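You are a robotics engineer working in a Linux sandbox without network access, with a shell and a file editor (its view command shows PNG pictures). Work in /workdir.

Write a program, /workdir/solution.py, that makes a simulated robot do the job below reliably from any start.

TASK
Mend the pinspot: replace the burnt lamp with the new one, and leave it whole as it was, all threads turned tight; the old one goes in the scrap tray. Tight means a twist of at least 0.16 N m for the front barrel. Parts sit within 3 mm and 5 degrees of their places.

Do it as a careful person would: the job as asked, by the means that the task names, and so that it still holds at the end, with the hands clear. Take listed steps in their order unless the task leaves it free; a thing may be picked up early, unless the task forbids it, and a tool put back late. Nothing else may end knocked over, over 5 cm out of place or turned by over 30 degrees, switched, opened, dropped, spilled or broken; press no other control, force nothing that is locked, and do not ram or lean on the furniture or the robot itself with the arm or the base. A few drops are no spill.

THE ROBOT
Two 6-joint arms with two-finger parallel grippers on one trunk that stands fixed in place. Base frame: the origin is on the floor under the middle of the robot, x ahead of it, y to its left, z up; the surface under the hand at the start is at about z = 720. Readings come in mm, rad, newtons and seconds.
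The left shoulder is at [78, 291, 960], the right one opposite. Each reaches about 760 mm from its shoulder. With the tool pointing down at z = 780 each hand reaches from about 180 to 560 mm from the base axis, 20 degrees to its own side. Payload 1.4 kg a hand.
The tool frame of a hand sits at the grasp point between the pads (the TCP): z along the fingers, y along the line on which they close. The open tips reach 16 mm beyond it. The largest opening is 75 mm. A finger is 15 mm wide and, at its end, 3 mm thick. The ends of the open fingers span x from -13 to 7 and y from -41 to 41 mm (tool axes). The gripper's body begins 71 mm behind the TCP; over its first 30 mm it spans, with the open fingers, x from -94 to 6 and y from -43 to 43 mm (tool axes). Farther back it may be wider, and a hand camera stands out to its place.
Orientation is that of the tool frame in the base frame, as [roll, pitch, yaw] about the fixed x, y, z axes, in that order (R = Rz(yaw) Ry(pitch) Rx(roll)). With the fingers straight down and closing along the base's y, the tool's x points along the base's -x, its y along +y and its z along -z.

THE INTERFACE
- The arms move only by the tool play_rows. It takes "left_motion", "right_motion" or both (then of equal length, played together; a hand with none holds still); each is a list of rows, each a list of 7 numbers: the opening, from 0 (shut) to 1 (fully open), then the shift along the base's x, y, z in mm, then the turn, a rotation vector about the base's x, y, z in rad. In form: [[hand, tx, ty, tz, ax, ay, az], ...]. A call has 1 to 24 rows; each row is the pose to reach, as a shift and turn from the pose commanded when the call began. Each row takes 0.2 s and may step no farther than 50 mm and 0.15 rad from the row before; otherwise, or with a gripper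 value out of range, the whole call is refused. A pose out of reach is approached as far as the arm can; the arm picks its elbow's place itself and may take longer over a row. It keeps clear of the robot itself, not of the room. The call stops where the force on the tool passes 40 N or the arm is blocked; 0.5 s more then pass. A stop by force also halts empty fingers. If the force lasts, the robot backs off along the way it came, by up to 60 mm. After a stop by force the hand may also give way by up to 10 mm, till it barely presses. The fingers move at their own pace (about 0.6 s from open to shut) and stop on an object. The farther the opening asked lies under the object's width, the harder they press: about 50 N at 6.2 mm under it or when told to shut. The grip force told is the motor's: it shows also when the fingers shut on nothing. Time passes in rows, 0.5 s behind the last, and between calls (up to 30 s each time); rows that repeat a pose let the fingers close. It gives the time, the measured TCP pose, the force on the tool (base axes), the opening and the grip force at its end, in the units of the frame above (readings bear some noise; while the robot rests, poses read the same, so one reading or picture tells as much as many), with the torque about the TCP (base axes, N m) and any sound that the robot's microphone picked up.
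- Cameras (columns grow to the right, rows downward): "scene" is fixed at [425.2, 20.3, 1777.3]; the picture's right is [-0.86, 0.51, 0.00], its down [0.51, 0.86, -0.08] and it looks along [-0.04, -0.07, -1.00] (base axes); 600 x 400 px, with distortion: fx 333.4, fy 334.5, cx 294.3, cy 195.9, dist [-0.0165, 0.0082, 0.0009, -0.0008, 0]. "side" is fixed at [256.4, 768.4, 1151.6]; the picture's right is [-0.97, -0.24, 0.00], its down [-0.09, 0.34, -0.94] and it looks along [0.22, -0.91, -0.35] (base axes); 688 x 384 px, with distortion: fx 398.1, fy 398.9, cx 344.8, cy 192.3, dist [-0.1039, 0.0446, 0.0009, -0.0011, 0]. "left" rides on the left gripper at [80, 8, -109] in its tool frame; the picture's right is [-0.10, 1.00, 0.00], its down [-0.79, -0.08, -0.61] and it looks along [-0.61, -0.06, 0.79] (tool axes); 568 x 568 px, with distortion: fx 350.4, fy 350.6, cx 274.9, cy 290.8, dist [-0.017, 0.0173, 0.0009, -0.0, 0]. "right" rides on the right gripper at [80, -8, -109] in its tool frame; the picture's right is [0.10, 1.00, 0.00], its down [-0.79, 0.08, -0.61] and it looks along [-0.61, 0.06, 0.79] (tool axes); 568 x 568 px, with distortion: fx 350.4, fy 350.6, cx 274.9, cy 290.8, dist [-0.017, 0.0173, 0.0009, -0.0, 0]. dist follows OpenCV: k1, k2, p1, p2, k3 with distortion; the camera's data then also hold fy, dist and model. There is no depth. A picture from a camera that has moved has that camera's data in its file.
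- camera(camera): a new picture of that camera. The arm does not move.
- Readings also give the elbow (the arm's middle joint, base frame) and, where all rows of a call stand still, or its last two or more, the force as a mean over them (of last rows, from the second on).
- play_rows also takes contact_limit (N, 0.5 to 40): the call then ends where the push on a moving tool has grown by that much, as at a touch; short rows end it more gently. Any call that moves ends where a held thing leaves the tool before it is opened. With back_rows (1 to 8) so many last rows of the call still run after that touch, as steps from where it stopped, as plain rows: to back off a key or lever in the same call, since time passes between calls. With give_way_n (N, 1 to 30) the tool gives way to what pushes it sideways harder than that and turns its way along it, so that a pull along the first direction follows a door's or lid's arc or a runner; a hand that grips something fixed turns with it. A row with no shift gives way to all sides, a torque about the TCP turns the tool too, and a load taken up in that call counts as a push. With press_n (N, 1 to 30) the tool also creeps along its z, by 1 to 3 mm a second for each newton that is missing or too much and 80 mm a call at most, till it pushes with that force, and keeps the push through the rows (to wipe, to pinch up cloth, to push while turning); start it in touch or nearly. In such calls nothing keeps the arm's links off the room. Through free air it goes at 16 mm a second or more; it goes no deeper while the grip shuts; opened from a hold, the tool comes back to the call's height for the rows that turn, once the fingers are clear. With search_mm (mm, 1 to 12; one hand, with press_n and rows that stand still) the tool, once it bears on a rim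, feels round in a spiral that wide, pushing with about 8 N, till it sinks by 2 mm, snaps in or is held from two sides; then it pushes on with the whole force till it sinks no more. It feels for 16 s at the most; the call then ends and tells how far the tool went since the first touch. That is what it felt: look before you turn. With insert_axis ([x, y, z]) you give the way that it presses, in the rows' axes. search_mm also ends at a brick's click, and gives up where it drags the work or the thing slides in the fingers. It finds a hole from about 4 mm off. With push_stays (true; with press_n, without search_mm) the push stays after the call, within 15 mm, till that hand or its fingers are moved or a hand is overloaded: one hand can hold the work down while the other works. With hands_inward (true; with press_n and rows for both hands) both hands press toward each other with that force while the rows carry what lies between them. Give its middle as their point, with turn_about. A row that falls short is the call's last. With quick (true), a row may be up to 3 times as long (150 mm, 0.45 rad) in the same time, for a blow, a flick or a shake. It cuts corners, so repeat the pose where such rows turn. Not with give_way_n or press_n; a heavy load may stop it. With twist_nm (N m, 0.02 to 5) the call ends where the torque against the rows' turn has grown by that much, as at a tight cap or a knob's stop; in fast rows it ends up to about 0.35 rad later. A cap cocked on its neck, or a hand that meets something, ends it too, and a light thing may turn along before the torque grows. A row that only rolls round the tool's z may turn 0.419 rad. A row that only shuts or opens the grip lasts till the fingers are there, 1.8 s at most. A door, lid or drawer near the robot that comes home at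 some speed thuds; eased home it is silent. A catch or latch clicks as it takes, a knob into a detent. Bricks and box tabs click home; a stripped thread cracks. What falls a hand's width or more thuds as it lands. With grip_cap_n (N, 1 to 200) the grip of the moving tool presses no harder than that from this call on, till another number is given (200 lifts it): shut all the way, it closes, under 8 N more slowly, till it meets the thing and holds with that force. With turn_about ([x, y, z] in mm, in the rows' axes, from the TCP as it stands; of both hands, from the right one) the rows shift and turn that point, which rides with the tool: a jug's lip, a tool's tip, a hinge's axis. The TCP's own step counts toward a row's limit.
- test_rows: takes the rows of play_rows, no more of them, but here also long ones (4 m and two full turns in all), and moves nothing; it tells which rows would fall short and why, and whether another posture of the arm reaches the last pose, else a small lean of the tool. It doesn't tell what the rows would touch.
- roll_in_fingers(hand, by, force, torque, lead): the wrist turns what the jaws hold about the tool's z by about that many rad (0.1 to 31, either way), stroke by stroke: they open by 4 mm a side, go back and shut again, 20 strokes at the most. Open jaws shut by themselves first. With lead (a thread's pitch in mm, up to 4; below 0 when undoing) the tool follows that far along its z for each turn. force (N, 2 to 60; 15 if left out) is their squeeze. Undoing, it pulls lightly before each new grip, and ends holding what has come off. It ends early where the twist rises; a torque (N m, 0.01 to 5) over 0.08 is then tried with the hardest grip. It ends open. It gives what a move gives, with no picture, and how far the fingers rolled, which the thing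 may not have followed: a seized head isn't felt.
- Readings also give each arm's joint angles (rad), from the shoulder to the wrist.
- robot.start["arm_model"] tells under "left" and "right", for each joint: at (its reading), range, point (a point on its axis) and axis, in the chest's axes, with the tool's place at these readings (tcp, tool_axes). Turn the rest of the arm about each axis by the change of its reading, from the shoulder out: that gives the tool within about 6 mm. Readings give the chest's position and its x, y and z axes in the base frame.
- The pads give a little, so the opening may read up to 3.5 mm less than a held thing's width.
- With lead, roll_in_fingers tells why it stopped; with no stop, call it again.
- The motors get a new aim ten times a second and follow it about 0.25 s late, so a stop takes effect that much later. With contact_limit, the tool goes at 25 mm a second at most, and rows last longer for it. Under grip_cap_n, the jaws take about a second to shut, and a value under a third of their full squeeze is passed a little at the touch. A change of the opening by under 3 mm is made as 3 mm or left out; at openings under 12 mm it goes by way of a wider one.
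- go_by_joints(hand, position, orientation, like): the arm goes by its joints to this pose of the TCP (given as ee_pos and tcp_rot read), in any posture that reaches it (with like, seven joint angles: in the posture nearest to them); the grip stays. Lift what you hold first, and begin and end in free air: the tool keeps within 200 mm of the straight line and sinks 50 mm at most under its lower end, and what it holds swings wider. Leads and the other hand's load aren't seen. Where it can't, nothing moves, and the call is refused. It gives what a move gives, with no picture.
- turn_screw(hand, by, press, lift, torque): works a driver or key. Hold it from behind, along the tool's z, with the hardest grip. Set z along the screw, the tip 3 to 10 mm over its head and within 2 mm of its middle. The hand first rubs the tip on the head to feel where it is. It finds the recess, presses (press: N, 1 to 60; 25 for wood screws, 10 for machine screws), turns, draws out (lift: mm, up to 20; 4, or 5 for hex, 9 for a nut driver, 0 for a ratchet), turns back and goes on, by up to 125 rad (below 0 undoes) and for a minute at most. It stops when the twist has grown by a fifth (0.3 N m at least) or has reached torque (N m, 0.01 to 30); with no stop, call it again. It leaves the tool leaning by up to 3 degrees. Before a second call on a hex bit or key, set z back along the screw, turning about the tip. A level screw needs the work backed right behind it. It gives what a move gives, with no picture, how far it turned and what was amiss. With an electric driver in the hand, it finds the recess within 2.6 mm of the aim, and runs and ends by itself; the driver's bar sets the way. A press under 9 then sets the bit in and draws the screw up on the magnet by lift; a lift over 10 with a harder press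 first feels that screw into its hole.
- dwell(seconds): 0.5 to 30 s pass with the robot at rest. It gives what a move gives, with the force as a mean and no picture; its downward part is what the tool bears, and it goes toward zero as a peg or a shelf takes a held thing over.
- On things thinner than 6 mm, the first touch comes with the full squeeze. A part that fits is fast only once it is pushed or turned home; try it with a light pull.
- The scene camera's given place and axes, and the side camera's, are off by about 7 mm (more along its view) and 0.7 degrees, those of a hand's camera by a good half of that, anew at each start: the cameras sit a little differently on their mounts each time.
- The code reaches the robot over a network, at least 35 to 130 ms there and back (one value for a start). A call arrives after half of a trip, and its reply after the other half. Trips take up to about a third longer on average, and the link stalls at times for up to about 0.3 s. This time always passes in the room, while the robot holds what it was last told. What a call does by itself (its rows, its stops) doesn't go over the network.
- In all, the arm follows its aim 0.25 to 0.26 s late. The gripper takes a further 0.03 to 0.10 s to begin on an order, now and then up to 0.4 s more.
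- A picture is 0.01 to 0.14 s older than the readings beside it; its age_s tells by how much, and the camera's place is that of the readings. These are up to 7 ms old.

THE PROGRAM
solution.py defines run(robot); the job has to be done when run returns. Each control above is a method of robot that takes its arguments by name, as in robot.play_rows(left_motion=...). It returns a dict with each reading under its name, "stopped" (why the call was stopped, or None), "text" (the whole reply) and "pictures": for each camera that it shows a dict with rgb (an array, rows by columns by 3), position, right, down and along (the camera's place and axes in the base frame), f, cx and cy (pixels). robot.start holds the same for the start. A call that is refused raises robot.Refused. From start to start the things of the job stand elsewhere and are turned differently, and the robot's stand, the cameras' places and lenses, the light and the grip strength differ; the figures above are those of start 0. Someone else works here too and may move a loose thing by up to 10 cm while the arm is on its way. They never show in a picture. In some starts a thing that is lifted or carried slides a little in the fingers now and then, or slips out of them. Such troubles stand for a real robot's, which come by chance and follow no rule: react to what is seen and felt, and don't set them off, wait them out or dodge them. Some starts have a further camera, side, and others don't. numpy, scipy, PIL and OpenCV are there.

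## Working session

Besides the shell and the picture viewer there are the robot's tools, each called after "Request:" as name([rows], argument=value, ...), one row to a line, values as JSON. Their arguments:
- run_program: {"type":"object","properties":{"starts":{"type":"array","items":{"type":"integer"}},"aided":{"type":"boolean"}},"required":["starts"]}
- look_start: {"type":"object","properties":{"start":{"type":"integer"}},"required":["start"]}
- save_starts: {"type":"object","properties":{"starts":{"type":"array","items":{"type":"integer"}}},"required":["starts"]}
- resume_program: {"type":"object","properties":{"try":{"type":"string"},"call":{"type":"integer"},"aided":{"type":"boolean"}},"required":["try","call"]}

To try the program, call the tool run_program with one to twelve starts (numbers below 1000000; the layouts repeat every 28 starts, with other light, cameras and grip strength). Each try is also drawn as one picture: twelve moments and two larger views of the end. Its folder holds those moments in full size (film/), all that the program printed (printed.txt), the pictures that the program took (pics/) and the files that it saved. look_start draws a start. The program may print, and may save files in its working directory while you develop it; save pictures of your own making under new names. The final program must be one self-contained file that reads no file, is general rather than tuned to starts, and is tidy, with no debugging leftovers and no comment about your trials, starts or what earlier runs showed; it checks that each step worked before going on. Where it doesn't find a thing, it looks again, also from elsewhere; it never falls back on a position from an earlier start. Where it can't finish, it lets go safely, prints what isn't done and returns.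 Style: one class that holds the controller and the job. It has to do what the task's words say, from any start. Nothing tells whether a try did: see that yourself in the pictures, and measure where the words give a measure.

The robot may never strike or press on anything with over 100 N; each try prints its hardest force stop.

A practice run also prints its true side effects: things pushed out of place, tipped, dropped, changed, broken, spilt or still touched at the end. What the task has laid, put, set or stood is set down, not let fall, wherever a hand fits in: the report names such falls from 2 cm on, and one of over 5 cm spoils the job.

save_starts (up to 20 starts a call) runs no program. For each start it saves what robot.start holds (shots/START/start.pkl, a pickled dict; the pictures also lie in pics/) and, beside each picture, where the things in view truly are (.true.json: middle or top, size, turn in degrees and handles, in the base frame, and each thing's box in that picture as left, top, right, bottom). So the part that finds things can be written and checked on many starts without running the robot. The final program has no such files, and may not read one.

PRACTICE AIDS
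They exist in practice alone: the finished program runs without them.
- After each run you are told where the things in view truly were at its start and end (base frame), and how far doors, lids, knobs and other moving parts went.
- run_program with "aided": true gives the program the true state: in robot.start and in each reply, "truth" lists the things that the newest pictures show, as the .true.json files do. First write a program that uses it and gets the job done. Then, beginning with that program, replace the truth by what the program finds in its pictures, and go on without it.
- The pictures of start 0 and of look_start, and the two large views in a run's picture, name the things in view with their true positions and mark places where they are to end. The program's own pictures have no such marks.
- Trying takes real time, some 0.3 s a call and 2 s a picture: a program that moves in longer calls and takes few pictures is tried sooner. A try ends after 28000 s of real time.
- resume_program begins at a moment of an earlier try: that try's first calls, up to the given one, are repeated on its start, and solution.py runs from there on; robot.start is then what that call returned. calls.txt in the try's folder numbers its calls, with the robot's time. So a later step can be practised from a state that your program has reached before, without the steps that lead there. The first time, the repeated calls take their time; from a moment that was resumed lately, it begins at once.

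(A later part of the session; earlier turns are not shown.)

```bash
cd /workdir; cat drv2.py; cat drops.txt; echo; cat res.sh; echo; cat chk.sh; echo; ls runs/080_start147; grep -n "" runs/080_start147/log.txt | grep -v "lower\|line up" | sed -n 1,140p | cut -c1-200
```

```text
import sys; sys.path.insert(0,'/workdir')
from wrap import *
def run(robot):
    out=sys.stdout; sys.stdout=open('log.txt','w',buffering=1)
    k=int(os.getcwd().split('start')[-1]); j=Job(Spy(robot)); j.drop=eval(open('/workdir/drops.txt').read()).get(k)
    try: j.run()
    except Exception as e: traceback.print_exc(file=sys.stdout); print('FAILED',repr(e),file=out)
    for l in open('log.txt'):
        if l.startswith(('The pin','Not done')): print(l.strip(),file=out)
{141:('stack',0,.5),142:('stack',0,.85),143:('stack',1,.3),144:('stack',1,.7),145:('stack',1,.9),146:('stack',0,.3),147:('barrel',0,.5),148:('barrel',1,.7),149:('stack',1,.5),150:('stack',0,.6),151:('lamp',0,.6),152:('burnt',1,.4)}

#!/bin/sh
# res.sh RUN CALL 'stop condition' ['prelude']
cat > /workdir/solution.py <<EOT
import sys; sys.path.insert(0,'/workdir')
from wrap import *
class J(Job):
    def advance(s):
        return super().advance() and not ($3)
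def run(robot):
    out=sys.stdout; sys.stdout=open('log.txt','w',buffering=1)
    try:
        s=J.resume(robot,'$1/state_$2.pkl')
        $4
        s.run()
    except Exception as e: traceback.print_exc(file=sys.stdout); print('FAILED',repr(e),file=out)
EOT

#!/bin/sh
# chk.sh RUNNO
for r in /workdir/runs/$1_start*; do echo "== ${r##*_start}: line-ups $(grep -E 'line up|state' $r/log.txt | awk '/line up/{n++} /state/{if(n)printf "%d ",n; n=0}')"; grep -E "Setback|TRUTH|Traceback|Error|thud|crack" $r/log.txt | uniq -c | head -${2:-6} | cut -c1-200; done

calls.txt
film
film.png
log.txt
pics
printed.txt
solution.py
state_1007.pkl
state_1016.pkl
state_1024.pkl
state_1033.pkl
state_1042.pkl
state_1050.pkl
state_1058.pkl
state_1068.pkl
state_1077.pkl
state_1085.pkl
state_175.pkl
state_187.pkl
state_197.pkl
state_205.pkl
state_232.pkl
state_246.pkl
state_254.pkl
state_278.pkl
state_294.pkl
state_302.pkl
state_323.pkl
state_329.pkl
state_33.pkl
state_338.pkl
state_347.pkl
state_356.pkl
state_369.pkl
state_377.pkl
state_388.pkl
state_397.pkl
state_404.pkl
state_41.pkl
state_412.pkl
state_422.pkl
state_431.pkl
state_442.pkl
state_450.pkl
state_459.pkl
state_468.pkl
state_475.pkl
state_483.pkl
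state_493.pkl
state_502.pkl
state_509.pkl
state_517.pkl
state_527.pkl
state_536.pkl
state_545.pkl
state_553.pkl
state_563.pkl
state_572.pkl
state_581.pkl
state_589.pkl
state_599.pkl
state_608.pkl
state_617.pkl
state_625.pkl
state_635.pkl
state_644.pkl
state_651.pkl
state_659.pkl
state_669.pkl
state_678.pkl
state_688.pkl
state_696.pkl
state_706.pkl
state_715.pkl
state_72.pkl
state_725.pkl
state_733.pkl
state_743.pkl
state_752.pkl
state_759.pkl
state_767.pkl
state_777.pkl
state_786.pkl
state_795.pkl
state_803.pkl
state_813.pkl
state_822.pkl
state_832.pkl
state_840.pkl
state_850.pkl
state_859.pkl
state_866.pkl
state_874.pkl
state_884.pkl
state_893.pkl
state_902.pkl
state_910.pkl
state_920.pkl
state_929.pkl
state_939.pkl
state_947.pkl
state_957.pkl
state_966.pkl
state_976.pkl
state_984.pkl
state_998.pkl
views
1:[33 t63 c11] left ready [ 0.1  0.1  0.3 -4.2  0.4  3.1] [522.7  25.2 720. ]
2:[33 t63 c11] state ['burnt lamp', 'tube with the lens', 'front barrel'] held [None, None] scrapped False tight False
3:[35 t67 c14]   loose new lamp None
4:[37 t73 c17]   loose new lamp None
5:[39 t79 c20]   loose new lamp (array([510.9, 202.8, 728.8]), array([-0.2,  0.9,  0.3]), 0.79, np.float64(1.53))
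6:[41 t85 c22]   loose new lamp (array([511.4, 201.5, 730.2]), array([-0.2,  0.9,  0.3]), 0.81, np.float64(1.53))
7:[41 t85 c22] state ['burnt lamp', 'tube with the lens', 'front barrel'] held [None, None] scrapped False tight False
8:[72 t147 c30] right ready [ 0.5 -0.2  0.4 -1.3  1.8 -2.5] [522.7  25.2 720. ]
9:[72 t147 c30] state ['burnt lamp', 'tube with the lens', 'front barrel'] held [None, None] scrapped False tight False
10:[79 t160 c30]   at grip [ 0.5  0.8 -0.8]
11:[84 t167 c30]   restroke (array([0.2, 0.3, 1.6]), 0.79, 84)
12:[91 t182 c31]   restroke (array([0.5, 0. , 0.3]), 0.69, 74)
13:[97 t194 c31]   restroke (array([-1.1, -0.6,  0.6]), 0.61, 66)
14:[104 t208 c31]   restroke (array([ 1. ,  0.6, -1.8]), 0.63, 67)
15:[111 t222 c31]   restroke (array([ 0.2, -0.6,  0.2]), 0.63, 67)
16:[118 t236 c31]   restroke (array([-0.8,  0.5,  0.2]), 0.66, 70)
17:[125 t250 c32]   restroke (array([ 0.5, -0.1, -0.2]), 0.64, 69)
18:[132 t264 c32]   restroke (array([-0.1,  0.1, -0.1]), 0.63, 67)
19:[137 t276 c32]   pull 1.0 [ 2.4  2.  -4.2] 54.0
20:[141 t283 c32]   restroke (array([ 0.2, -0.1,  0.2]), 0.59, 64)
21:[146 t296 c32]   pull 1.1 [ 0.7  0.6 -5.9] 54.4
22:[150 t303 c33]   restroke (array([-0.1, -0.1, -0.1]), 0.67, 72)
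23:[154 t314 c33]   pull 1.7 [ 2.9  0.7 -4.4] 54.0
24:[158 t322 c33]   restroke (array([0.1, 0. , 0. ]), 0.6, 64)
25:[163 t333 c33]   pull 1.3 [ 2.6  1.7 -4.8] 54.0
26:[167 t341 c33]   restroke (array([ 0.,  0., -0.]), 0.58, 63)
27:[172 t352 c33]   pull 12.8 [-2.8 -2.1 -2.6] 54.0
28:[175 t359 c34]   grasp 0.96 [24.9  0.3 39.9] [-28.7  -0.  -49.6] SLID
29:[175 t359 c34]   lifted 48.2
30:[175 t359 c34] state ['burnt lamp', 'tube with the lens'] held [None, 'front barrel'] scrapped False tight False
31:[176 t363 c34] PRACTICE DROP at [458.9   5.1 940.4]
32:     177 heard thud
33:[180 t371 c35] 
34:Setback: the front barrel slipped out of the fingers.
35:[183 t376 c35]   fell back? 0.23 29 -8.5 0.18
36:[185 t380 c36]   loose front barrel (array([385.2,   3.9, 746.3]), array([ 1. ,  0.2, -0. ]), 0.91, np.float64(1.69))
37:[187 t384 c37]   loose front barrel (array([384.1,   6.3, 748. ]), array([1. , 0.2, 0. ]), 0.9, np.float64(1.73))
38:[187 t384 c37] state ['burnt lamp', 'tube with the lens'] held [None, None] scrapped False tight False
39:[193 t397 c38]   at grip [-0.4 -0.4 -4.3]
40:[197 t404 c38]   grasp 0.9 [ 6.9  0.1 22.8] [-24.    0.1 -52. ] 
41:[197 t404 c38]   lifted 32.5
42:[197 t404 c38] state ['burnt lamp'] held [None, 'tube with the lens'] scrapped False tight False
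43:[199 t410 c39]   grasp 0.79 [ 6.9  0.1 22.3] [-23.5   0.2 -52.2] 
44:[201 t416 c39]   at spot [2.  0.4 0.6]
45:[205 t421 c39]   loose tube with the lens (array([ 559.2, -137.1,  754.2]), array([0., 0., 1.]), 0.79, np.float64(1.57))
46:[205 t421 c39] state ['burnt lamp'] held [None, None] scrapped False tight False
47:[211 t433 c40]   at grip [ 1.   0.1 -0.7]
48:[220 t458 c40]   hold [-32, 34, 13] -50 45 [ 0.9  2.  -1.4] [-1.8 -0.4 10.6]
49:[221 t461 c40]   unplug 4.0 0.7 [ 0.2 -0.3 -3.5] 33.1
50:[222 t463 c40]   unplug 6.5 1.3 [ 0.5  0.8 -5.1] 33.1
51:[223 t466 c41]   unplug 9.0 2.0 [ 0.9  0.3 -7.2] 33.1
52:[224 t468 c41]   unplug 11.5 2.5 [ -3.1  -0.3 -10.5] 33.1
53:[225 t470 c41]   unplug 14.0 3.1 [  2.8   2.1 -12.8] 33.1
54:[226 t472 c41]   unplug 16.5 3.6 [  6.1   4.2 -17. ] 33.1
55:     227 heard pop
56:[227 t474 c41]   unplug 19.0 76.2 [ 0.9  0.3 -0.3] 33.1
57:[232 t483 c41]   grasp 0.92 [18.3  0.1 35.4] [-31.9   0.  -47.6] 
58:[232 t483 c41]   lifted 72.2
59:[232 t483 c41] state [] held [None, 'burnt lamp'] scrapped False tight False
60:[238 t502 c43]   grasp 0.94 [18.3  0.1 35.6] [-32.1  -0.  -47.4] 
61:[240 t508 c43]   at spot [-0.3 -0.6 -0.7]
62:[244 t513 c44]   loose burnt lamp (array([ 412.1, -193.6,  736.1]), array([0.1, 0.9, 0.5]), 0.58, np.float64(1.2))
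63:[246 t518 c45]   loose burnt lamp (array([ 416.1, -192.9,  731.2]), array([-0. ,  0.9,  0.5]), 0.74, np.float64(1.44))
64:[246 t518 c45]   scrapped (array([ 416.3, -213.1,  719.5]), np.float64(1.44)) True
65:[246 t518 c45] state [] held [None, None] scrapped True tight False
66:[249 t527 c45]   loose new lamp (array([511.7, 201. , 731.6]), array([-0.2,  0.9,  0.3]), 0.81, np.float64(1.56))
67:[252 t533 c45]   at grip [-0.2 -0.6 -1.1]
68:[254 t537 c45] state [] held ['new lamp', None] scrapped True tight False
69:[260 t552 c47]   side 0.91 208 [-1.7  1.8 -1.3]
70:[260 t552 c47]   grasp 0.76 [30.   0.7 29.5] [-43.3  -0.9 -37.5] 
72:[263 t555 c47]   side 0.91 203 [-0.1  1.4 -1.4]
73:[263 t555 c48]   grasp 0.7 [30.   0.6 28.5] [-44.9  -0.7 -35.6] 
83:[275 t573 c48]   side 0.95 184 [-0.2  1.2 -1.3]
84:[275 t573 c49]   grasp 0.95 [32.3  0.7 27.2] [-48.2  -1.3 -31. ] 
86:[278 t579 c49] state ['new lamp'] held [None, None] scrapped True tight False
87:[285 t594 c49]   at grip [-0.6  0.3 -2.4]
88:[287 t599 c49]   plug 6.0 59.3 [-3.   0.4  5.6] 33.1 False
89:[288 t601 c49]   plug 8.5 59.0 [-0.2 -1.   8.3] 33.1 False
90:[289 t603 c49]   plug 11.0 58.7 [-1.2  1.  10.7] 33.1 False
91:[290 t605 c49]   plug 13.5 58.2 [-2.1  2.  14. ] 33.1 False
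92:     291 heard snap
93:[291 t607 c49]   plug 16.0 56.9 [ 0.4  1.2 16.2] 33.1 True
94:[294 t614 c49] state ['new lamp'] held [None, None] scrapped True tight False
95:[297 t624 c50]   loose tube with the lens (array([ 558.6, -136. ,  753.4]), array([0., 0., 1.]), 0.76, np.float64(1.55))
96:[300 t630 c50]   at grip [-0.2  0.4 -1.8]
97:[302 t635 c50] state ['new lamp'] held [None, 'tube with the lens'] scrapped True tight False
98:[304 t641 c52]   grasp 0.96 [10.8  0.1 23.3] [-24.7   0.4 -51.7] 
100:[306 t644 c52]   grasp 0.92 [10.8  0.1 23.3] [-24.6   0.4 -51.7] 
115:[323 t672 c52] state ['new lamp', 'tube with the lens'] held [None, None] scrapped True tight False
116:[325 t677 c53]   loose front barrel (array([383.4,   6.9, 748.9]), array([ 1. ,  0.2, -0. ]), 0.86, np.float64(1.7))
117:[327 t682 c53]   at grip [ 0.2 -0.1  1.8]
118:[329 t686 c53] state ['new lamp', 'tube with the lens'] held [None, 'front barrel'] scrapped True tight False
119:[332 t694 c54]   grasp 0.75 [57.3  0.  -0.3] [-57.3   0.2  -0.2] 
120:[334 t700 c54]   at spot [0.6 1.4 0.2]
121:      337 TRUTH front barrel [379.0, -23.0, 748.0] -> [368.0, -32.0, 748.0] tilt 90
122:[338 t706 c54]   loose front barrel (array([385.4, -39.7, 749. ]), array([-0.6,  0.8, -0. ]), 0.95, np.float64(1.83))
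123:[338 t706 c54] state ['new lamp', 'tube with the lens'] held [None, None] scrapped True tight False
124:[340 t710 c55]   loose front barrel (array([385. , -39.4, 751.9]), array([-0.6,  0.8, -0. ]), 0.93, np.float64(1.72))
125:[345 t719 c55]   at grip [ 1.  -0.2 -0.6]
126:[347 t723 c55] state ['new lamp', 'tube with the lens'] held [None, 'front barrel'] scrapped True tight False
127:[350 t731 c56]   grasp 0.79 [40.7  0.1 38. ] [-42.4  -0.2 -38.5] 
128:[352 t737 c56]   at spot [3.7 3.  1.1]
129:[356 t742 c56]   loose front barrel (array([391.7, -33.1, 766. ]), array([0., 0., 1.]), 0.72, np.float64(1.26))
130:[356 t742 c56] state ['new lamp', 'tube with the lens'] held [None, None] scrapped True tight False
131:[358 t746 c56]   loose front barrel (array([391.5, -34.5, 765.5]), array([ 0.,  0., -1.]), 0.96, np.float64(1.58))
132:[360 t750 c57]   loose front barrel (array([391.5, -33.5, 765.9]), array([ 0.,  0., -1.]), 0.91, np.float64(1.39))
133:[367 t761 c57]   at grip [ 0.9 -0.   0. ]
134:[369 t765 c57] state ['new lamp', 'tube with the lens'] held [None, 'front barrel'] scrapped True tight False
135:[371 t773 c59]   grasp 0.95 [-44.6   0.2 -43.1] [41.2 -0.1 39.8] 
136:[373 t779 c59]   at spot [2.5 2.1 2. ]
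137:[377 t784 c60]   loose front barrel (array([389.3, -36.2, 752.1]), array([ 0.6, -0.8,  0. ]), 0.92, np.float64(1.74))
138:[377 t784 c60] state ['new lamp', 'tube with the lens'] held [None, None] scrapped True tight False
139:[380 t794 c61]   loose front barrel (array([386.8, -33.6, 749.8]), array([ 0.6, -0.8,  0. ]), 0.95, np.float64(1.83))
140:[386 t805 c61]   at grip [2.3 1.4 2.7]
141:[388 t809 c61] state ['new lamp', 'tube with the lens'] held [None, 'front barrel'] scrapped True tight False
142:[391 t817 c61]   grasp 0.72 [48.5 -0.3 33.9] [-49.5   0.5 -28.8] 
143:[393 t823 c62]   at spot [3.  2.8 1.5]
144:[397 t828 c62]   loose front barrel (array([390.9, -32.4, 766.7]), array([ 0.,  0., -1.]), 0.69, np.float64(1.15))
145:[397 t828 c62] state ['new lamp', 'tube with the lens'] held [None, None] scrapped True tight False
146:[399 t832 c62]   loose front barrel (array([391.1, -33.4, 765.8]), array([ 0.,  0., -1.]), 0.9, np.float64(1.39))
147:[402 t839 c62]   at grip [ 0.1  0.1 -0.3]
148:[404 t843 c62] state ['new lamp', 'tube with the lens'] held [None, 'front barrel'] scrapped True tight False
149:[406 t850 c65]   grasp 0.92 [-44.5   0.2 -43.7] [41.1  0.  39.9] 
150:[408 t856 c65]   at spot [2.1 1.2 2.2]
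151:[412 t862 c65]   loose front barrel (array([391.1, -36.2, 751. ]), array([ 0.6, -0.8,  0. ]), 0.92, np.float64(1.73))
152:[412 t862 c65] state ['new lamp', 'tube with the lens'] held [None, None] scrapped True tight False
153:[415 t872 c66]   loose front barrel (array([388.9, -34. , 748.6]), array([ 0.6, -0.8,  0. ]), 0.92, np.float64(1.81))
154:[420 t881 c66]   at grip [1.8 1.8 4.1]
155:[422 t885 c66] state ['new lamp', 'tube with the lens'] held [None, 'front barrel'] scrapped True tight False
156:[425 t893 c67]   grasp 0.79 [48.1  0.2 34.4] [-49.4   0.1 -29. ] 
157:[427 t899 c67]   at spot [2.5 3.3 1.7]
158:[431 t904 c67]   loose front barrel (array([389.9, -31.9, 766.7]), array([ 0.,  0., -1.]), 0.78, np.float64(1.24))
159:[431 t904 c67] state ['new lamp', 'tube with the lens'] held [None, None] scrapped True tight False
160:[433 t908 c68]   loose front barrel (array([390.9, -33.2, 765.9]), array([ 0.,  0., -1.]), 0.89, np.float64(1.38))
161:[440 t920 c68]   at grip [ 0.9 -0.   0.9]
162:[442 t925 c68] state ['new lamp', 'tube with the lens'] held [None, 'front barrel'] scrapped True tight False
163:[444 t932 c70]   grasp 0.97 [-45.9   0.1 -42. ] [41.2  0.2 39.8] 
164:[446 t938 c70]   at spot [2.3 0.8 1.2]
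165:[450 t943 c71]   loose front barrel (array([391.8, -35.8, 751.1]), array([ 0.6, -0.8,  0. ]), 0.93, np.float64(1.75))
166:[450 t943 c71] state ['new lamp', 'tube with the lens'] held [None, None] scrapped True tight False
```

```bash
cd /workdir; cat t79.py; python3 t79.py 080_start147 323 412 'front barrel' | cut -c1-220; cat src/3_models.py
```

```text
import pickle,sys,glob,numpy as np
from core import *
r,a,b=sys.argv[1],int(sys.argv[2]),int(sys.argv[3])
for f in sorted(glob.glob(f'runs/{r}/views/*.pkl')):
    n=int(f[-7:-4])
    if a<=n<=b:
        d=pickle.load(open(f,'rb')); print(n,d['arm'],d['tool'][0].round(),[(k[:10],t['centre'],t['tilt']) for k,t in d['truth'].items() if k in sys.argv[4:]])
325 right [397.   8. 817.] [('front barr', [369.0, 12.0, 748.0], 90)]
332 right [381. -27. 798.] [('front barr', [372.0, -29.0, 798.0], 91)]
338 right [384. -26. 804.] [('front barr', [368.0, -32.0, 748.0], 90)]
340 right [354.  -2. 801.] [('front barr', [368.0, -32.0, 748.0], 90)]
350 right [386. -39. 820.] [('front barr', [369.0, -33.0, 810.0], 178)]
356 right [375. -48. 826.] [('front barr', [375.0, -29.0, 766.0], 180)]
358 right [365. -55. 833.] [('front barr', [375.0, -29.0, 766.0], 180)]
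360 right [358. -61. 789.] [('front barr', [375.0, -29.0, 766.0], 180)]
371 right [404. -44. 794.] [('front barr', [378.0, -24.0, 792.0], 94)]
377 right [388. -29. 799.] [('front barr', [373.0, -29.0, 748.0], 90)]
380 right [416. -68. 813.] [('front barr', [373.0, -29.0, 748.0], 90)]
391 right [384. -41. 818.] [('front barr', [370.0, -34.0, 805.0], 2)]
397 right [368. -52. 828.] [('front barr', [374.0, -28.0, 766.0], 0)]
399 right [357. -61. 794.] [('front barr', [374.0, -28.0, 766.0], 0)]
406 right [404. -44. 794.] [('front barr', [377.0, -24.0, 792.0], 87)]
412 right [388. -32. 799.] [('front barr', [375.0, -29.0, 747.0], 90)]

# ---------------------------------------------------------------- the shapes of things

# Corners of a finger in tool axes, y counted outward from its pad.
FINGER = np.array([[5.4, 0, 15.9], [-8, 0, 15.1], [-38.6, .5, -28], [8, 1.6, 13.2], [8.2, 6.3, -14.3],
                   [8.5, 18.8, -44.6], [8.5, 22, -64], [-64, 0, -64], [-64, 22, -64]])
PALM = np.array([[9, y, z] for y in (-48, 0, 48) for z in (-58, -110)], float)

# Profiles of the round parts, and the heights at which they sit on the pinspot.
LAMP = np.array([[0, 0, 0], [8, 0, 1], [8, 20, 1], [13.4, 26.8, 1], [17.05, 35.8, 1], [17.05, 46.7, 1], [0, 46.7, 0]])
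STACK = np.array([[0, 0, 0], [22.7, 0, 1], [22.7, 55.3, 2], [22.7, 67.4, 1], [21.5, 68.6, 1], [0, 68.6, 0]])
TUBE = np.array([[0, 0, 0], [17.6, 0, 2], [22.7, 0, 1], [22.7, 55.3, 1], [17.6, 55.3, 2], [0, 55.3, 0]])
LENS = np.array([[0, 0, 0], [17.2, 0, 2], [17.2, 6.7, 0], [22.5, 6.7, 1], [22.5, 19.2, 1], [21.7, 20, 1], [18, 20, 2], [0, 20, 0]])
BARREL = np.array([[0, 0, 0], [27.4, 0, 1], [28.05, .7, 1], [28.05, 91.3, 1], [27.4, 92, 1], [0, 92, 0]])
SOCKET = np.array([[0, 59, 0], [28, 59, 0], [28, 60, 0], [23, 60, 2], [23, 69.3, 1], [17.4, 69.3, 0], [17.4, 75.6, 1],
                   [8.65, 75.6, 2], [0, 75.6, 0]])
HOUSING = np.array([[0, 12, 0], [31, 12, 0], [31, 59, 0], [0, 59, 0]])
KNOBS = np.array([[x, y, z] for x in (-16, 16) for y in (-47, 47) for z in (12, 52)], float)
SOCKET_TOP = 75.6
LAMP_LIES = 75.5 * DEG  # the tilt of a lamp on its side
RING = np.array([level(angle) for angle in np.arange(24) * np.pi / 12])


def fingers(opening):
    return [FINGER * [1, side, 1] + Y * side * opening / 2 for side in (-1, 1)]


def finger_edges(opening, origin):
    rows = []
    for side, (tip, heel, root, nail, joint, knuckle, *_) in zip((-1, 1), fingers(opening)):
        rows += [line(nail, joint, Y * side, BRIGHTER, 12), line(joint, knuckle, Y * side, BRIGHTER, 12),
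                 line(.7 * tip + .3 * nail, .3 * tip + .7 * nail, UP, BRIGHTER, 3)]
        if opening > 50:
            rows += [line(tip, heel, -Y * side, BRIGHTER, 6), line(heel, root, -Y * side, BRIGHTER, 16)]
    rows = np.vstack(rows)
    rows[:, :3] -= origin + .05 * rows[:, 6:9]
    return lambda eye: rows


def plate_edges(eye):
    """The pinspot's foot plate, with its rounded edges, and the label on it."""
    rows = []
    for out, half, length in ((X, 60, 71), (-X, 60, 71), (Y, 75, 56), (-Y, 75, 56)):
        along = cross(UP, out)
        core = out * (half - 3) + UP * (5 if eye @ out > half else 9.3)
        normal = unit(cross(along, eye - core))
        normal *= np.sign(normal @ out)
        rows.append(line(core + 3 * normal - along * length, core + 3 * normal + along * length, normal, BRIGHTER, 30))
    for x, out in ((-54, -X), (-38, X)):
        rows.append(line([x, -33, 12.5], [x, 33, 12.5], out, DARKER, 16))
    for out in (Y, -Y):
        rows.append(line(out * 35 + [-52, 0, 12.5], out * 35 + [-40, 0, 12.5], out, DARKER, 6))
    return np.vstack(rows)


def block_edges(eye):
    """The top of the lamp's block, and the hole in it."""
    rows = [line(30 * (out - cross(UP, out)), 30 * (out + cross(UP, out)), out, DARKER, 14) for out in (X, Y, -X, -Y)]
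    rows += [line(9 * out - cross(UP, out), 9 * out + cross(UP, out), out, BRIGHTER, 1) for out in RING]
    return np.vstack(rows) + np.r_[0, 0, 18, np.zeros(7)]


def round_edges(profile, sunk=0):
    """The edge model of a round part, less a length at its foot that is out of sight."""
    def model(eye):
        rows = outline(profile, eye, profile[:, 0].max() / 10)
        return rows[rows[:, 2] >= sunk]
    return model


def girth(profile, height):
    return 2 * np.interp(height, profile[1:-1, 1], profile[1:-1, 0])


def round_hull(profile, p, R):
    """Points on the rings of a round part."""
    return p + np.vstack([RING * r + UP * z for r, z, _ in profile[1:-1]]) @ R.T


def round_pieces(profile, p, R):
    """A round part as convex pieces."""
    points = round_hull(profile, p, R)
    return [points[i:i + 2 * len(RING)] for i in range(0, len(points) - len(RING), len(RING))]


def pinspot_edges(parts):
    """The edge model of the pinspot with these parts on it."""
    def model(eye):
        rows = plate_edges(eye)
        way = rows[:, None, :3] + unit(eye - rows[:, :3])[:, None] * np.arange(0, 120, 4.)[:, None]
        rows = rows[~((way > KNOBS.min(0)) & (way < KNOBS.max(0))).all(2).any(1) & ~hidden(HOUSING, rows[:, :3], eye)]
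        rows = np.vstack([rows[~hidden(SOCKET, rows[:, :3], eye)], outline(SOCKET, eye)])
        for part in parts:
            rows = rows[~hidden(part.profile + [.6, part.seat, 0], rows[:, :3], eye)]
            if part.profile is BARREL:
                barrel = outline(BARREL + [0, part.seat, 0], eye, 4)
                barrel[:, 9] = BRIGHTER
                rows = np.vstack([rows[(rows[:, 2] < 20)], barrel[barrel[:, 2] > part.seat + 25]])
        return rows
    return model


def hand_points(opening):
    """Points all over the hand, its camera and its wrist, in tool axes."""
    share = np.linspace(0, 1, 7)[:, None]
    points = [f[a] + share * (f[b] - f[a]) for f in fingers(opening)
              for a, b in ((0, 1), (1, 2), (3, 4), (4, 5), (2, 7), (5, 6), (7, 8))]
    points.append(lattice(np.eye(3), (52, 48, 20), (13, 12, 20)) + [-44, 0, -86])
    points.append(lattice(np.eye(3), (20, 30, 20), (20, 15, 20)) + [84, 0, -116])
    points.append(lattice(np.eye(3), (45, 45, 50), (22.5, 22.5, 50)) + [0, 0, -170])
    return np.vstack(points)


# ---------------------------------------------------------------- maps of the table

CELL = 3.0
CELLS = np.stack(np.meshgrid(np.arange(90, 900, CELL), np.arange(-690, 690, CELL), indexing="ij"), -1)


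def cell_of(points):
    """Column and row of the map's cell under each point."""
    return ((points[..., :2] - CELLS[0, 0]) / CELL)[..., ::-1]


def disc(radius):
    return cv2.getStructuringElement(cv2.MORPH_ELLIPSE, (2 * int(radius / CELL) + 1,) * 2)


def from_above(view, height=TABLE, image=None):
    """The view's colours, or another image of it, laid out on a level plane."""
    points = np.dstack([CELLS, np.full(CELLS.shape[:2], height)])
    laid = pick(np.where(view.blind, UNSEEN, view.colours if image is None else image), project(view, points), UNSEEN)
    steep = norm(CELLS - view.place[:2]) < 3 * (view.place[2] - height)
    return np.where(steep & ((points - view.place) @ view.axes[:, 2] > 30), laid, UNSEEN)


def ring_mean(values, inner, outer):
    """For each cell, the mean of the values between two distances from it."""
    reach = int(outer / CELL)
    distance = np.hypot(*np.mgrid[-reach:reach + 1, -reach:reach + 1]) * CELL
    ring = (distance >= inner) & (distance <= outer)
    return cv2.filter2D(values.astype(np.float32), -1, ring / ring.sum())


def peaks(merit, least, count, apart):
    """The best cells of a map that lie this far apart."""
    merit = merit.copy()
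    for _ in range(count):
        i = np.unravel_index(merit.argmax(), merit.shape)
        if merit[i] > least:
            yield i
        merit[norm(CELLS - CELLS[i]) < apart] = least


def find_rectangles(colours, colour, halves, count):
    """The likeliest places and turns for a rectangle of this colour with wood all round it."""
    evidence = (colours == colour).astype(np.float32) - (colours == WOOD)
    reach = int((norm(np.array(halves)) + 18) / CELL)
    offsets = np.stack(np.mgrid[-reach:reach + 1, -reach:reach + 1], -1) * CELL
    yaws, merits = np.arange(-90, 90, 5) * DEG, []
    for yaw in yaws:
        outside = (abs(offsets @ rotation(UP * yaw)[:2, :2]) - halves).max(-1)
        inner, border = outside < 0, (outside >= 0) & (outside < 15)
        merits.append(cv2.filter2D(evidence, -1, inner / inner.sum() - border / border.sum()) / 2)
    best, turns = np.max(merits, 0), yaws[np.argmax(merits, 0)]
    return [Record(p=np.r_[CELLS[i], TABLE], R=rotation(UP * turns[i]), score=best[i]) for i in peaks(best, .3, count, min(halves))]


def find_block(view):
    """The lamp's block is as brown as the table: it is told by its dark hole and its edges."""
    grey = from_above(view, TABLE + 18, view.grey)
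    seen, light = ring_mean(grey > 0, 0, 26) > .9, np.log(grey + 10)
    fits = [fit_pose([(view, block_edges)], np.r_[CELLS[i], TABLE], rotation(UP * yaw * DEG), trust([4, 4, 1.5], [.5, .5, 10]), (5, 3, 2))
            for i in peaks(seen * (ring_mean(light, 12, 26) - ring_mean(light, 0, 7)) * (ring_mean(from_above(view, TABLE + 18) == WOOD, 0, 26) > .8), .25, 2, 30)
            for yaw in range(0, 90, 15)]
    return max((fit for fit in fits if fit.score > .6 and fit.count > 40), key=lambda fit: fit.score, default=None)


def match_shadow(view, evidence, hulls, reach):
    """How well the bodies' shadow covers a patch of evidence, and at which shift of up to so many pixels."""
    inner = shadow(view, hulls)
    if inner.sum() < 50:
        return -1.0, np.zeros(2)
    grow = int(2 + np.sqrt(inner.sum()) / 10)
    outer = cv2.dilate(inner.astype(np.uint8), np.ones((2 * grow + 1,) * 2, np.uint8))
    x, y, w, h = cv2.boundingRect(outer)
    inner, border = inner[y:y + h, x:x + w], ((outer > 0) & ~inner)[y:y + h, x:x + w]
    patch = np.pad(evidence, reach)[y:y + h + 2 * reach, x:x + w + 2 * reach]
    merits = cv2.matchTemplate(patch, np.float32(inner / inner.sum() - border / max(border.sum(), 1)), cv2.TM_CCORR) / 2
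    _, merit, _, at = cv2.minMaxLoc(merits)
    return merit, np.array(at) - reach


def resting_pose(part, place, azimuth, tilt):
    """The pose of a round part that rests with its middle over this place, its top tilted toward the azimuth."""
    R = rotation(UP * azimuth) @ rotation(Y * tilt)
    return place - np.r_[R[:2, 2] * part.profile[-1, 1] / 2, round_hull(part.profile, 0, R)[:, 2].min()], R


def own_colours(view, part):
    """The pixels that have the part's colours. What a bright rim encloses goes with it."""
    own = np.isin(view.colours, part.colours)
    return own if DARK in part.colours else binary_fill_holes(own)


def evidence_of(view, part):
    """For each pixel: 1 if it has the part's colours, -1 if it shows the table or the tray."""
    own = own_colours(view, part)
    return ~view.blind * (np.float32(own) - ((view.colours == WOOD) & ~own) - (view.colours == RED))


def coloured_pieces(part, p, R):
    """What shows the colours of a part at this pose. Bare metal that faces sideways mirrors the table instead."""
    if part.profile is STACK or part.profile is TUBE and R[2, 2] > .7:
        return round_pieces(np.maximum(part.profile, [0, 55, 0]), p, R)
    if part.name == "new lamp" and R[2, 2] < -.7:
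        return round_pieces(np.minimum(LAMP, [8, 1, 0]), p, R)
    return round_pieces(part.profile, p, R)


def colour_share(view, part, p, R):
    """How much of what is in sight of a part at this pose has its colours."""
    seen = own_colours(view, part)[shadow(view, coloured_pieces(part, p, R)) & ~view.blind]
    return seen.sum() / max(len(seen), 100)


def middle_of(part, pose):
    return pose.p + pose.R[:, 2] * part.profile[-1, 1] / 2


def shows_ledge(view, middle):
    """Is a standing barrel the right way up? Only its top has a ledge inside, which is lighter than the wall."""
    far = middle + 20.8 * RING[RING @ level(heading(middle - view.place)) > .4]
    ledge, wall = (np.median(pick(view.grey, project(view, far + UP * height))) for height in (36, 42))
    return ledge > 1.5 * wall + 2


def fit_resting(view, part, p, R, pinspot):
    """Fit a part that stands or lies on the table, perhaps propped up by the pinspot's plate. Its merit is
    how well edges and colours bear it out."""
    spine = p + np.linspace(.1, .9, 5)[:, None] * part.profile[-1, 1] * R[:, 2]
    prop = 12 * int((abs((spine - pinspot.p) @ pinspot.R[:, :2]) < [60, 75]).all(1).any())
    prior = trust([6, 6, 2.5 + prop / 2], [.3, .3 + prop * (abs(R[2, 2]) < .9), 12], rotation(UP * heading(R[:, 2])))
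    model = round_edges(part.profile)
    fit = fit_pose([(view, model)], p, R, prior, (9, 6) * bool(prop) + (6, 4, 3, 2, 2))
    fit.edges = min(fit.score, fit.count / .6 / len(model((view.place - fit.p) @ fit.R))) * (-10 < fit.p[2] - p[2] < 10 + prop)
    colour = match_shadow(view, evidence_of(view, part), coloured_pieces(part, fit.p, fit.R), 0)[0]
    fit.merit = (fit.edges + colour) * (fit.edges > .3 and colour > .3)
    return fit


def find_round(view, part, where, pinspot):
    """Search these cells of the table for a round part, standing or lying: first by colour, then by its edges."""
    evidence, model, found = evidence_of(view, part), round_edges(part.profile), []
    for tilt in part.tilts:
        poses = [resting_pose(part, UP * TABLE, yaw * DEG, tilt) for yaw in range(0, 360, 20 if 0 < tilt < np.pi else 360)]
        patches = [np.vstack(coloured_pieces(part, *pose)) for pose in poses]
        extent, height = np.ptp(patches[0], axis=0), patches[0][:, 2].mean()
        laid, size = from_above(view, height, evidence), extent.max()
        for i in peaks(where * (ring_mean(laid, 0, extent[1] / 2) - ring_mean(laid, .7 * size, .7 * size + 12)), .35, 6, .7 * size):
            place, guesses, outlines = np.r_[CELLS[i], height], [], []
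            for (p, R), patch in zip(poses, patches):
                p = p + place - patch.mean(0)
                merit, shift = match_shadow(view, evidence, coloured_pieces(part, p, R), int(size / 2 * view.focal[0] / norm(p - view.place)))
                guesses.append((merit, p + sight(view, project(view, place) + shift, height) - place, R))
                if PALE in part.colours:  # before a white board, only its edges tell where it is
                    shift, score = best_shift(view, model, p, R, lattice(np.eye(3), (14, 14, 0), (2, 2, 1)))
                    outlines.append((score, p + shift, R))
            guesses = [guess for guess in nlargest(3, guesses, itemgetter(0)) if guess[0] > .35] + nlargest(2, outlines, itemgetter(0))
            found += [fit_resting(view, part, p, R, pinspot) for _, p, R in guesses]
    return [fit for fit in found if fit.merit > .95]
```

```bash
cd /workdir; cat t60.py; cat wrap.py; python3 t60.py 420 080_start147:356,358,360,397,399,433
```

```text
from dv import *
import sys
ims=[]
for a in sys.argv[2:]:
    run,ns=a.split(':')
    for n in ns.split(','):
        v=loadview(f'runs/{run}/views/{int(n):03d}.pkl'); ims.append(label(cv2.resize(canvas(v,1),(int(sys.argv[1]),)*2,interpolation=cv2.INTER_AREA)[::-1,::-1],run[9:]+':'+n))
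sheet(ims,1200//int(sys.argv[1]))
"""dev wrapper: logs truth, keeps checkpoints"""
import sys,time,pickle,os,traceback
sys.path.insert(0,'/workdir')
from core import *
import core
np.set_printoptions(precision=1,suppress=True,linewidth=200)
NAMES={'tube with the lens':['lens tube','amber filter lens'],'filter lens':['amber filter lens']}
class Spy:
    def __init__(s,robot,n=0): s.r=robot; s.start=robot.start; s.Refused=robot.Refused; s.n=n; s.truth={}; s.held=lambda:[]; s.note(robot.start)
    def note(s,o):
        s.last=o
        if 'heard' in o['text']: print('    ',s.n,'heard',o.get('heard'))
        for t in o.get('truth') or []:
            if 'centre' in t:
                old=s.truth.get(t['name'])
                if old and t['name'] not in s.held() and (norm(np.array(t['centre'])-old['centre'])>9 or abs(t['tilt']-old['tilt'])>9): print('     ',s.n,'TRUTH',t['name'],old['centre'],'->',t['centre'],'tilt',t['tilt'])
                s.truth[t['name']]=t
        return o
    def __getattr__(s,name):
        def call(**k):
            o=getattr(s.r,name)(**k); s.n+=1; return s.note(o)
        return call
def upgrade(s,F):
    for k in('barrel','stack','lamp','burnt','tube','lens'):
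        p=s.__dict__.setdefault(k,Record(pose=None,arm=s.right)); keep=dict(pose=p.pose,arm=p.arm,strays=vars(p).get('strays',int(vars(p).get('strayed',0)))); vars(p).update(vars(getattr(F,k))); vars(p).update(keep)
    s.__dict__.setdefault('laid',bool(s.burnt.pose))
    for a in (s.left,s.right): vars(a).setdefault('shunned',[])
    s.bare=np.pad(s.bare,((len(CELLS)-len(s.bare),0),(0,0)))
class Job(PinspotRepair):
    drop=None   # (part attribute, travels to skip, share of the way): practice only, opens the fingers in mid air
    def travel(s,arm,p,R,hold=3):
        if s.drop and arm.held is getattr(s,s.drop[0]):
            if s.drop[1]: s.drop=(s.drop[0],s.drop[1]-1,s.drop[2])
            else:
                arm.goal=arm.q; way=s.route(arm,p,R,s.heights()); P=np.array([true_pose(arm,q)[0] for q in way]); L=np.r_[0,np.cumsum(norm(np.diff(P[:,:2],axis=0)))]
                k=max(2,int(np.searchsorted(L,L[-1]*s.drop[2]))); s.drop=None
                s.follow(arm,way[:k],24); s.say('PRACTICE DROP at',arm.p); s.set_jaws(arm,min(75,arm.opening+14)); s.set_jaws(arm,0,26); s.follow(arm,way[k-1:],24,hold); return
        super().travel(arm,p,R,hold)
    def say(s,*a): print(f"[{s.robot.n} t{s.reply['clock']:.0f} c{time.process_time():.0f}]",*a,flush=True)
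    def tr(s,*names):
        for n in names:
            t=s.robot.truth.get(n)
            if t: s.say('   truth',n,t['centre'],'yaw',t['yaw'],'tilt',t['tilt'])
    def advance(s):
        more=super().advance()
        s.say('state',[p.name for p in s.fitted],'held',[a.held and a.held.name for a in(s.left,s.right)],'scrapped',s.scrapped(),'tight',s.tight)
        s.mark(f'{s.robot.n}'); return more
    def screw_on(s,arm):
        s.look(arm); b=s.robot.truth['front barrel']; s.say('BEFORE',b['centre'],b['yaw'],s.robot.truth['pinspot body']['yaw'])
        super().screw_on(arm)
        s.look(arm); b=s.robot.truth['front barrel']; s.say('AFTER',b['centre'],b['yaw'],s.robot.truth['pinspot body']['yaw'])
    def run(s):
        s.robot.held=lambda:[n for a in(s.left,s.right) if a.held for n in NAMES.get(a.held.name,[a.held.name])]
        super().run()
    def mark(s,name):
        d={k:v for k,v in s.__dict__.items() if k not in('robot','reply')}
        pickle.dump((s.robot.n,d),open(f'state_{name}.pkl','wb'))
    def look(s,arm):
        v=super().look(arm); v.n=s.robot.n
        pic=s.robot.last['pictures'][arm.name]; os.makedirs('views',exist_ok=True)
        pickle.dump(dict(pic=pic,place=v.place,axes=v.axes,q=v.q,opening=v.opening,tool=true_pose(arm,v.q),truth=dict(s.robot.truth),arm=arm.name,pinspot=s.pinspot,held=arm.held and arm.held.name,grasp=arm.grasp),open(f'views/{v.n:03d}.pkl','wb'))
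        return v
    @classmethod
    def resume(cls,robot,f):
        n,d=pickle.load(open('/workdir/runs/'+f,'rb')); s=cls.__new__(cls); s.__dict__.update(d); s.robot=Spy(robot,n)
        class R0: start=pickle.load(open('/workdir/shots/4/start.pkl','rb'))
        F=PinspotRepair(R0)
        upgrade(s,F)
        for k,v in vars(F).items(): s.__dict__.setdefault(k,v)
        for a in(s.left,s.right):
            for k,v in vars(F.left).items(): vars(a).setdefault(k,v)
        s.read(robot.start); return s
```

View /workdir/v/a.png

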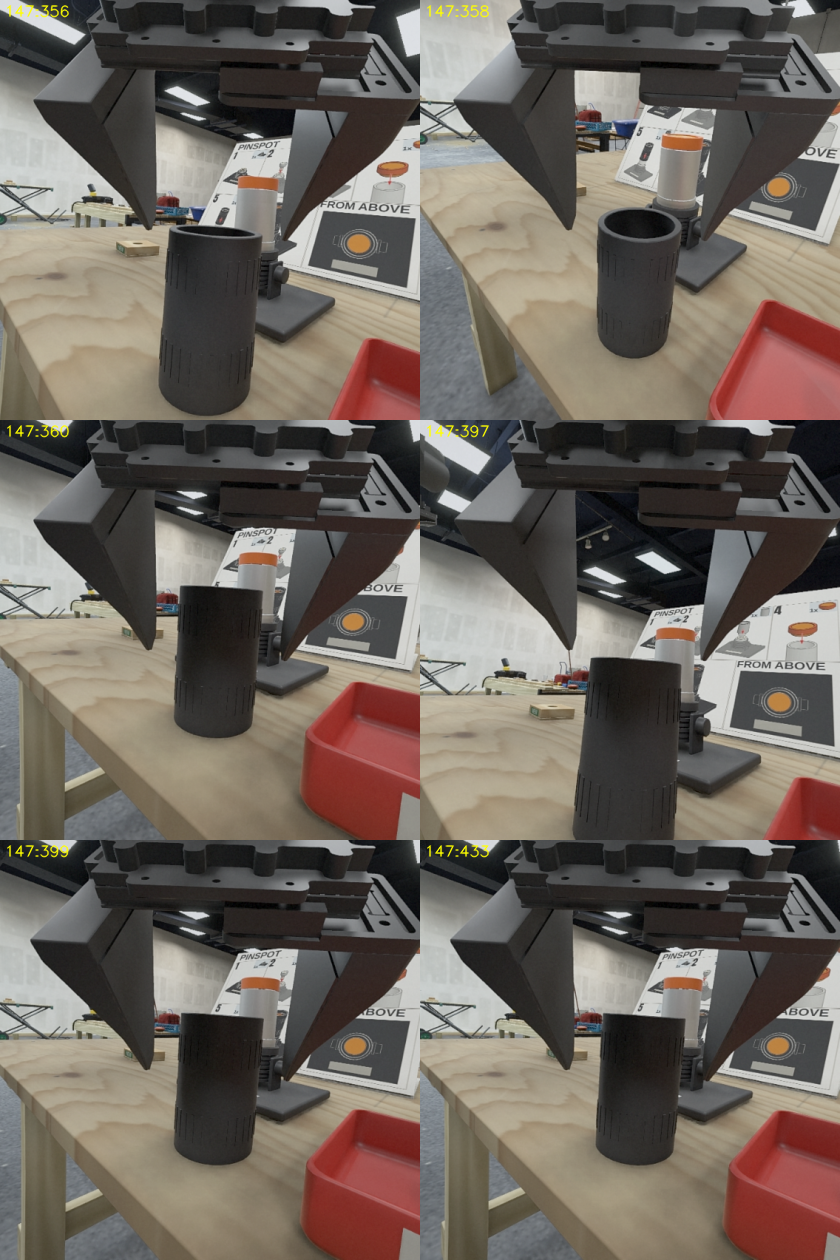

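```bash
cd /workdir; grep -v "lower\|line up\|restroke\|unplug\| pull\|plug " runs/080_start148/log.txt | sed -n '/PRACTICE/,$p' | head -70 | cut -c1-200; python3 t79.py 080_start148 300 420 'front barrel' | cut -c1-220 | head -30
```

```text
[344 t737 c53] PRACTICE DROP at [406.3 -18.6 978.2]
     345 heard thud
[348 t745 c53] 
Setback: the front barrel slipped out of the fingers.
[351 t750 c53]   fell back? 0.16 20 -3.0 0.1
[353 t754 c54]   loose front barrel (array([208. , -23.4, 748.5]), array([0., 1., 0.]), 0.73, np.float64(1.13))
[355 t758 c56]   loose front barrel None
[357 t763 c56]   loose front barrel None
[359 t768 c57]   loose front barrel None
[361 t774 c58]   loose front barrel (array([ 199. , -174.8,  747.8]), array([0., 1., 0.]), 0.64, np.float64(1.1))
[362 t778 c58]   missed by 17
[363 t778 c59]   loose front barrel None
[365 t782 c60]   loose front barrel None
[367 t788 c61]   loose front barrel None
[369 t792 c62]   loose front barrel None
[371 t796 c63]   loose front barrel (array([207.5,  88.8, 748.4]), array([ 0., -1.,  0.]), 0.59, np.float64(1.02))
[373 t801 c64]   loose front barrel None
[375 t805 c64]   loose front barrel None
[377 t811 c65]   loose front barrel None
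[379 t817 c66]   loose front barrel None
[381 t821 c67]   loose front barrel None
[381 t821 c67] 
Setback: the front barrel is nowhere in sight.
[385 t831 c67]   fell back? 0.24 30 -8.3 0.17
[387 t834 c68]   loose front barrel (array([375. , -69.1, 759.2]), array([ 0.2, -1. ,  0.2]), 0.5, np.float64(1.23))
[389 t839 c69]   loose front barrel None
[391 t843 c70]   loose front barrel None
[393 t848 c71]   loose front barrel (array([360.9, -68.8, 766.5]), array([0.4, 0.8, 0.3]), 0.46, np.float64(1.09))
[395 t854 c72]   loose front barrel (array([203. , 334.8, 747.4]), array([-0.,  1.,  0.]), 0.64, np.float64(1.18))
[396 t857 c73]   missed by 67
[396 t857 c73] 
Setback: the left hand does not get to [177. 320. 855.].
[399 t864 c73]   fell back? 0.2 26 -8.4 0.17
[401 t868 c74]   loose front barrel (array([383.7, -70.1, 749.8]), array([ 0.5, -0.8,  0. ]), 0.31, np.float64(0.96))
[403 t873 c75]   loose front barrel None
[405 t878 c76]   loose front barrel None
[407 t883 c77]   loose front barrel (array([360.8, -67.9, 768.1]), array([0.5, 0.8, 0.2]), 0.42, np.float64(1.04))
[410 t892 c79]   loose front barrel (array([427.6,  82.6, 741.4]), array([-1. , -0.1, -0.3]), 0.68, np.float64(1.11))
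[412 t898 c80]   loose front barrel (array([369.1, -77.1, 748.9]), array([-0.1, -1. ,  0. ]), 0.41, np.float64(1.0))
[414 t903 c81]   loose front barrel None
[416 t908 c83]   loose front barrel (array([221. ,  -2.9, 747.3]), array([0., 1., 0.]), 0.63, np.float64(1.06))
[419 t918 c84]   loose front barrel None
[421 t922 c85]   loose front barrel None
[423 t926 c86]   loose front barrel None
[425 t933 c87]   loose front barrel None
[427 t938 c88]   loose front barrel (array([376.8, -70.7, 748. ]), array([ 0.5, -0.9, -0. ]), 0.63, np.float64(1.35))
[429 t943 c89]   loose front barrel None
[431 t947 c90]   loose front barrel None
[433 t952 c91]   loose front barrel (array([362.9, -63.7, 773.9]), array([0.4, 0.9, 0.3]), 0.43, np.float64(1.06))
[433 t952 c91] 
Setback: the front barrel is nowhere in sight.
[438 t966 c92]   fell back? 0.22 27 -2.3 0.1
[440 t970 c93]   loose front barrel (array([212.3,  87.7, 747.7]), array([-0.,  1.,  0.]), 0.59, np.float64(1.11))
[442 t975 c93]   loose front barrel None
[444 t979 c94]   loose front barrel None
[446 t985 c95]   loose front barrel None
[448 t991 c96]   loose front barrel None
[450 t995 c97]   loose front barrel None
[452 t999 c98]   loose front barrel None
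[454 t1004 c99]   loose front barrel None
[456 t1010 c100]   loose front barrel (array([ 200.1, -387.5,  746.4]), array([-0.,  1., -0.]), 0.55, np.float64(0.99))
[457 t1013 c101]   missed by 43
[457 t1013 c101] 
Setback: the right hand does not get to [ 176. -366.  856.].
[460 t1021 c101]   fell back? 0.22 27 -1.9 0.1
[462 t1025 c102]   loose front barrel None
[464 t1029 c103]   loose front barrel (array([391.4, -44.8, 728.2]), array([ 0.8,  0.5, -0.5]), 0.93, np.float64(1.37))
[466 t1034 c104]   loose front barrel None
[468 t1039 c105]   loose front barrel None
[470 t1045 c106]   loose front barrel (array([223.9, -92.7, 749.5]), array([-0., -1., -0.]), 0.65, np.float64(1.05))
303 right [ 413. -135.  803.] [('front barr', [345.0, -115.0, 766.0], 0)]
313 right [442.  28. 895.] [('front barr', [345.0, -115.0, 766.0], 0)]
315 right [441.  27. 871.] [('front barr', [345.0, -115.0, 766.0], 0)]
334 right [ 309. -133.  841.] [('front barr', [345.0, -115.0, 766.0], 0)]
348 right [446.  30. 953.] [('front barr', [384.0, -55.0, 772.0], 15)]
351 right [378. -18. 887.] [('front barr', [384.0, -55.0, 772.0], 15)]
353 right [ 306. -148.  950.] [('front barr', [384.0, -55.0, 772.0], 15)]
355 right [190. -50. 862.] [('front barr', [384.0, -55.0, 772.0], 15)]
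357 right [175. -30. 858.] [('front barr', [384.0, -55.0, 772.0], 15)]
359 right [211. -53. 859.] [('front barr', [384.0, -55.0, 772.0], 15)]
361 right [ 254. -319.  946.] [('front barr', [384.0, -55.0, 772.0], 15)]
363 right [ 182. -203.  874.] [('front barr', [384.0, -55.0, 772.0], 15)]
365 right [ 191. -204.  858.] [('front barr', [384.0, -55.0, 772.0], 15)]
367 right [ 432. -293.  949.] [('front barr', [384.0, -55.0, 772.0], 15)]
369 right [ 401. -113.  911.] [('front barr', [384.0, -55.0, 772.0], 15)]
371 right [303.  16. 949.] [('front barr', [384.0, -55.0, 772.0], 15)]
373 right [192.  63. 860.] [('front barr', [384.0, -55.0, 772.0], 15)]
375 right [176.  78. 858.] [('front barr', [384.0, -55.0, 772.0], 15)]
377 right [214.  60. 859.] [('front barr', [384.0, -55.0, 772.0], 15)]
379 right [ 278. -462.  945.] [('front barr', [384.0, -55.0, 772.0], 15)]
381 right [ 220. -206.  979.] [('front barr', [384.0, -55.0, 772.0], 15)]
385 left [376.  62. 889.] [('front barr', [384.0, -55.0, 772.0], 15)]
387 left [306. 145. 946.] [('front barr', [384.0, -55.0, 772.0], 15)]
389 left [353. -51. 870.] [('front barr', [384.0, -55.0, 772.0], 15)]
391 left [342. -72. 863.] [('front barr', [384.0, -55.0, 772.0], 15)]
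393 left [367. -42. 867.] [('front barr', [384.0, -55.0, 772.0], 15)]
395 left [259. 316. 950.] [('front barr', [384.0, -55.0, 772.0], 15)]
399 left [374.  63. 890.] [('front barr', [384.0, -55.0, 772.0], 15)]
401 left [315.  84. 947.] [('front barr', [384.0, -55.0, 772.0], 15)]
403 left [360. -54. 862.] [('front barr', [384.0, -55.0, 772.0], 15)]
```

```bash
cd /workdir; python3 t60.py 400 080_start148:351,353,371,387,389,393
```

```text
(no output)
```

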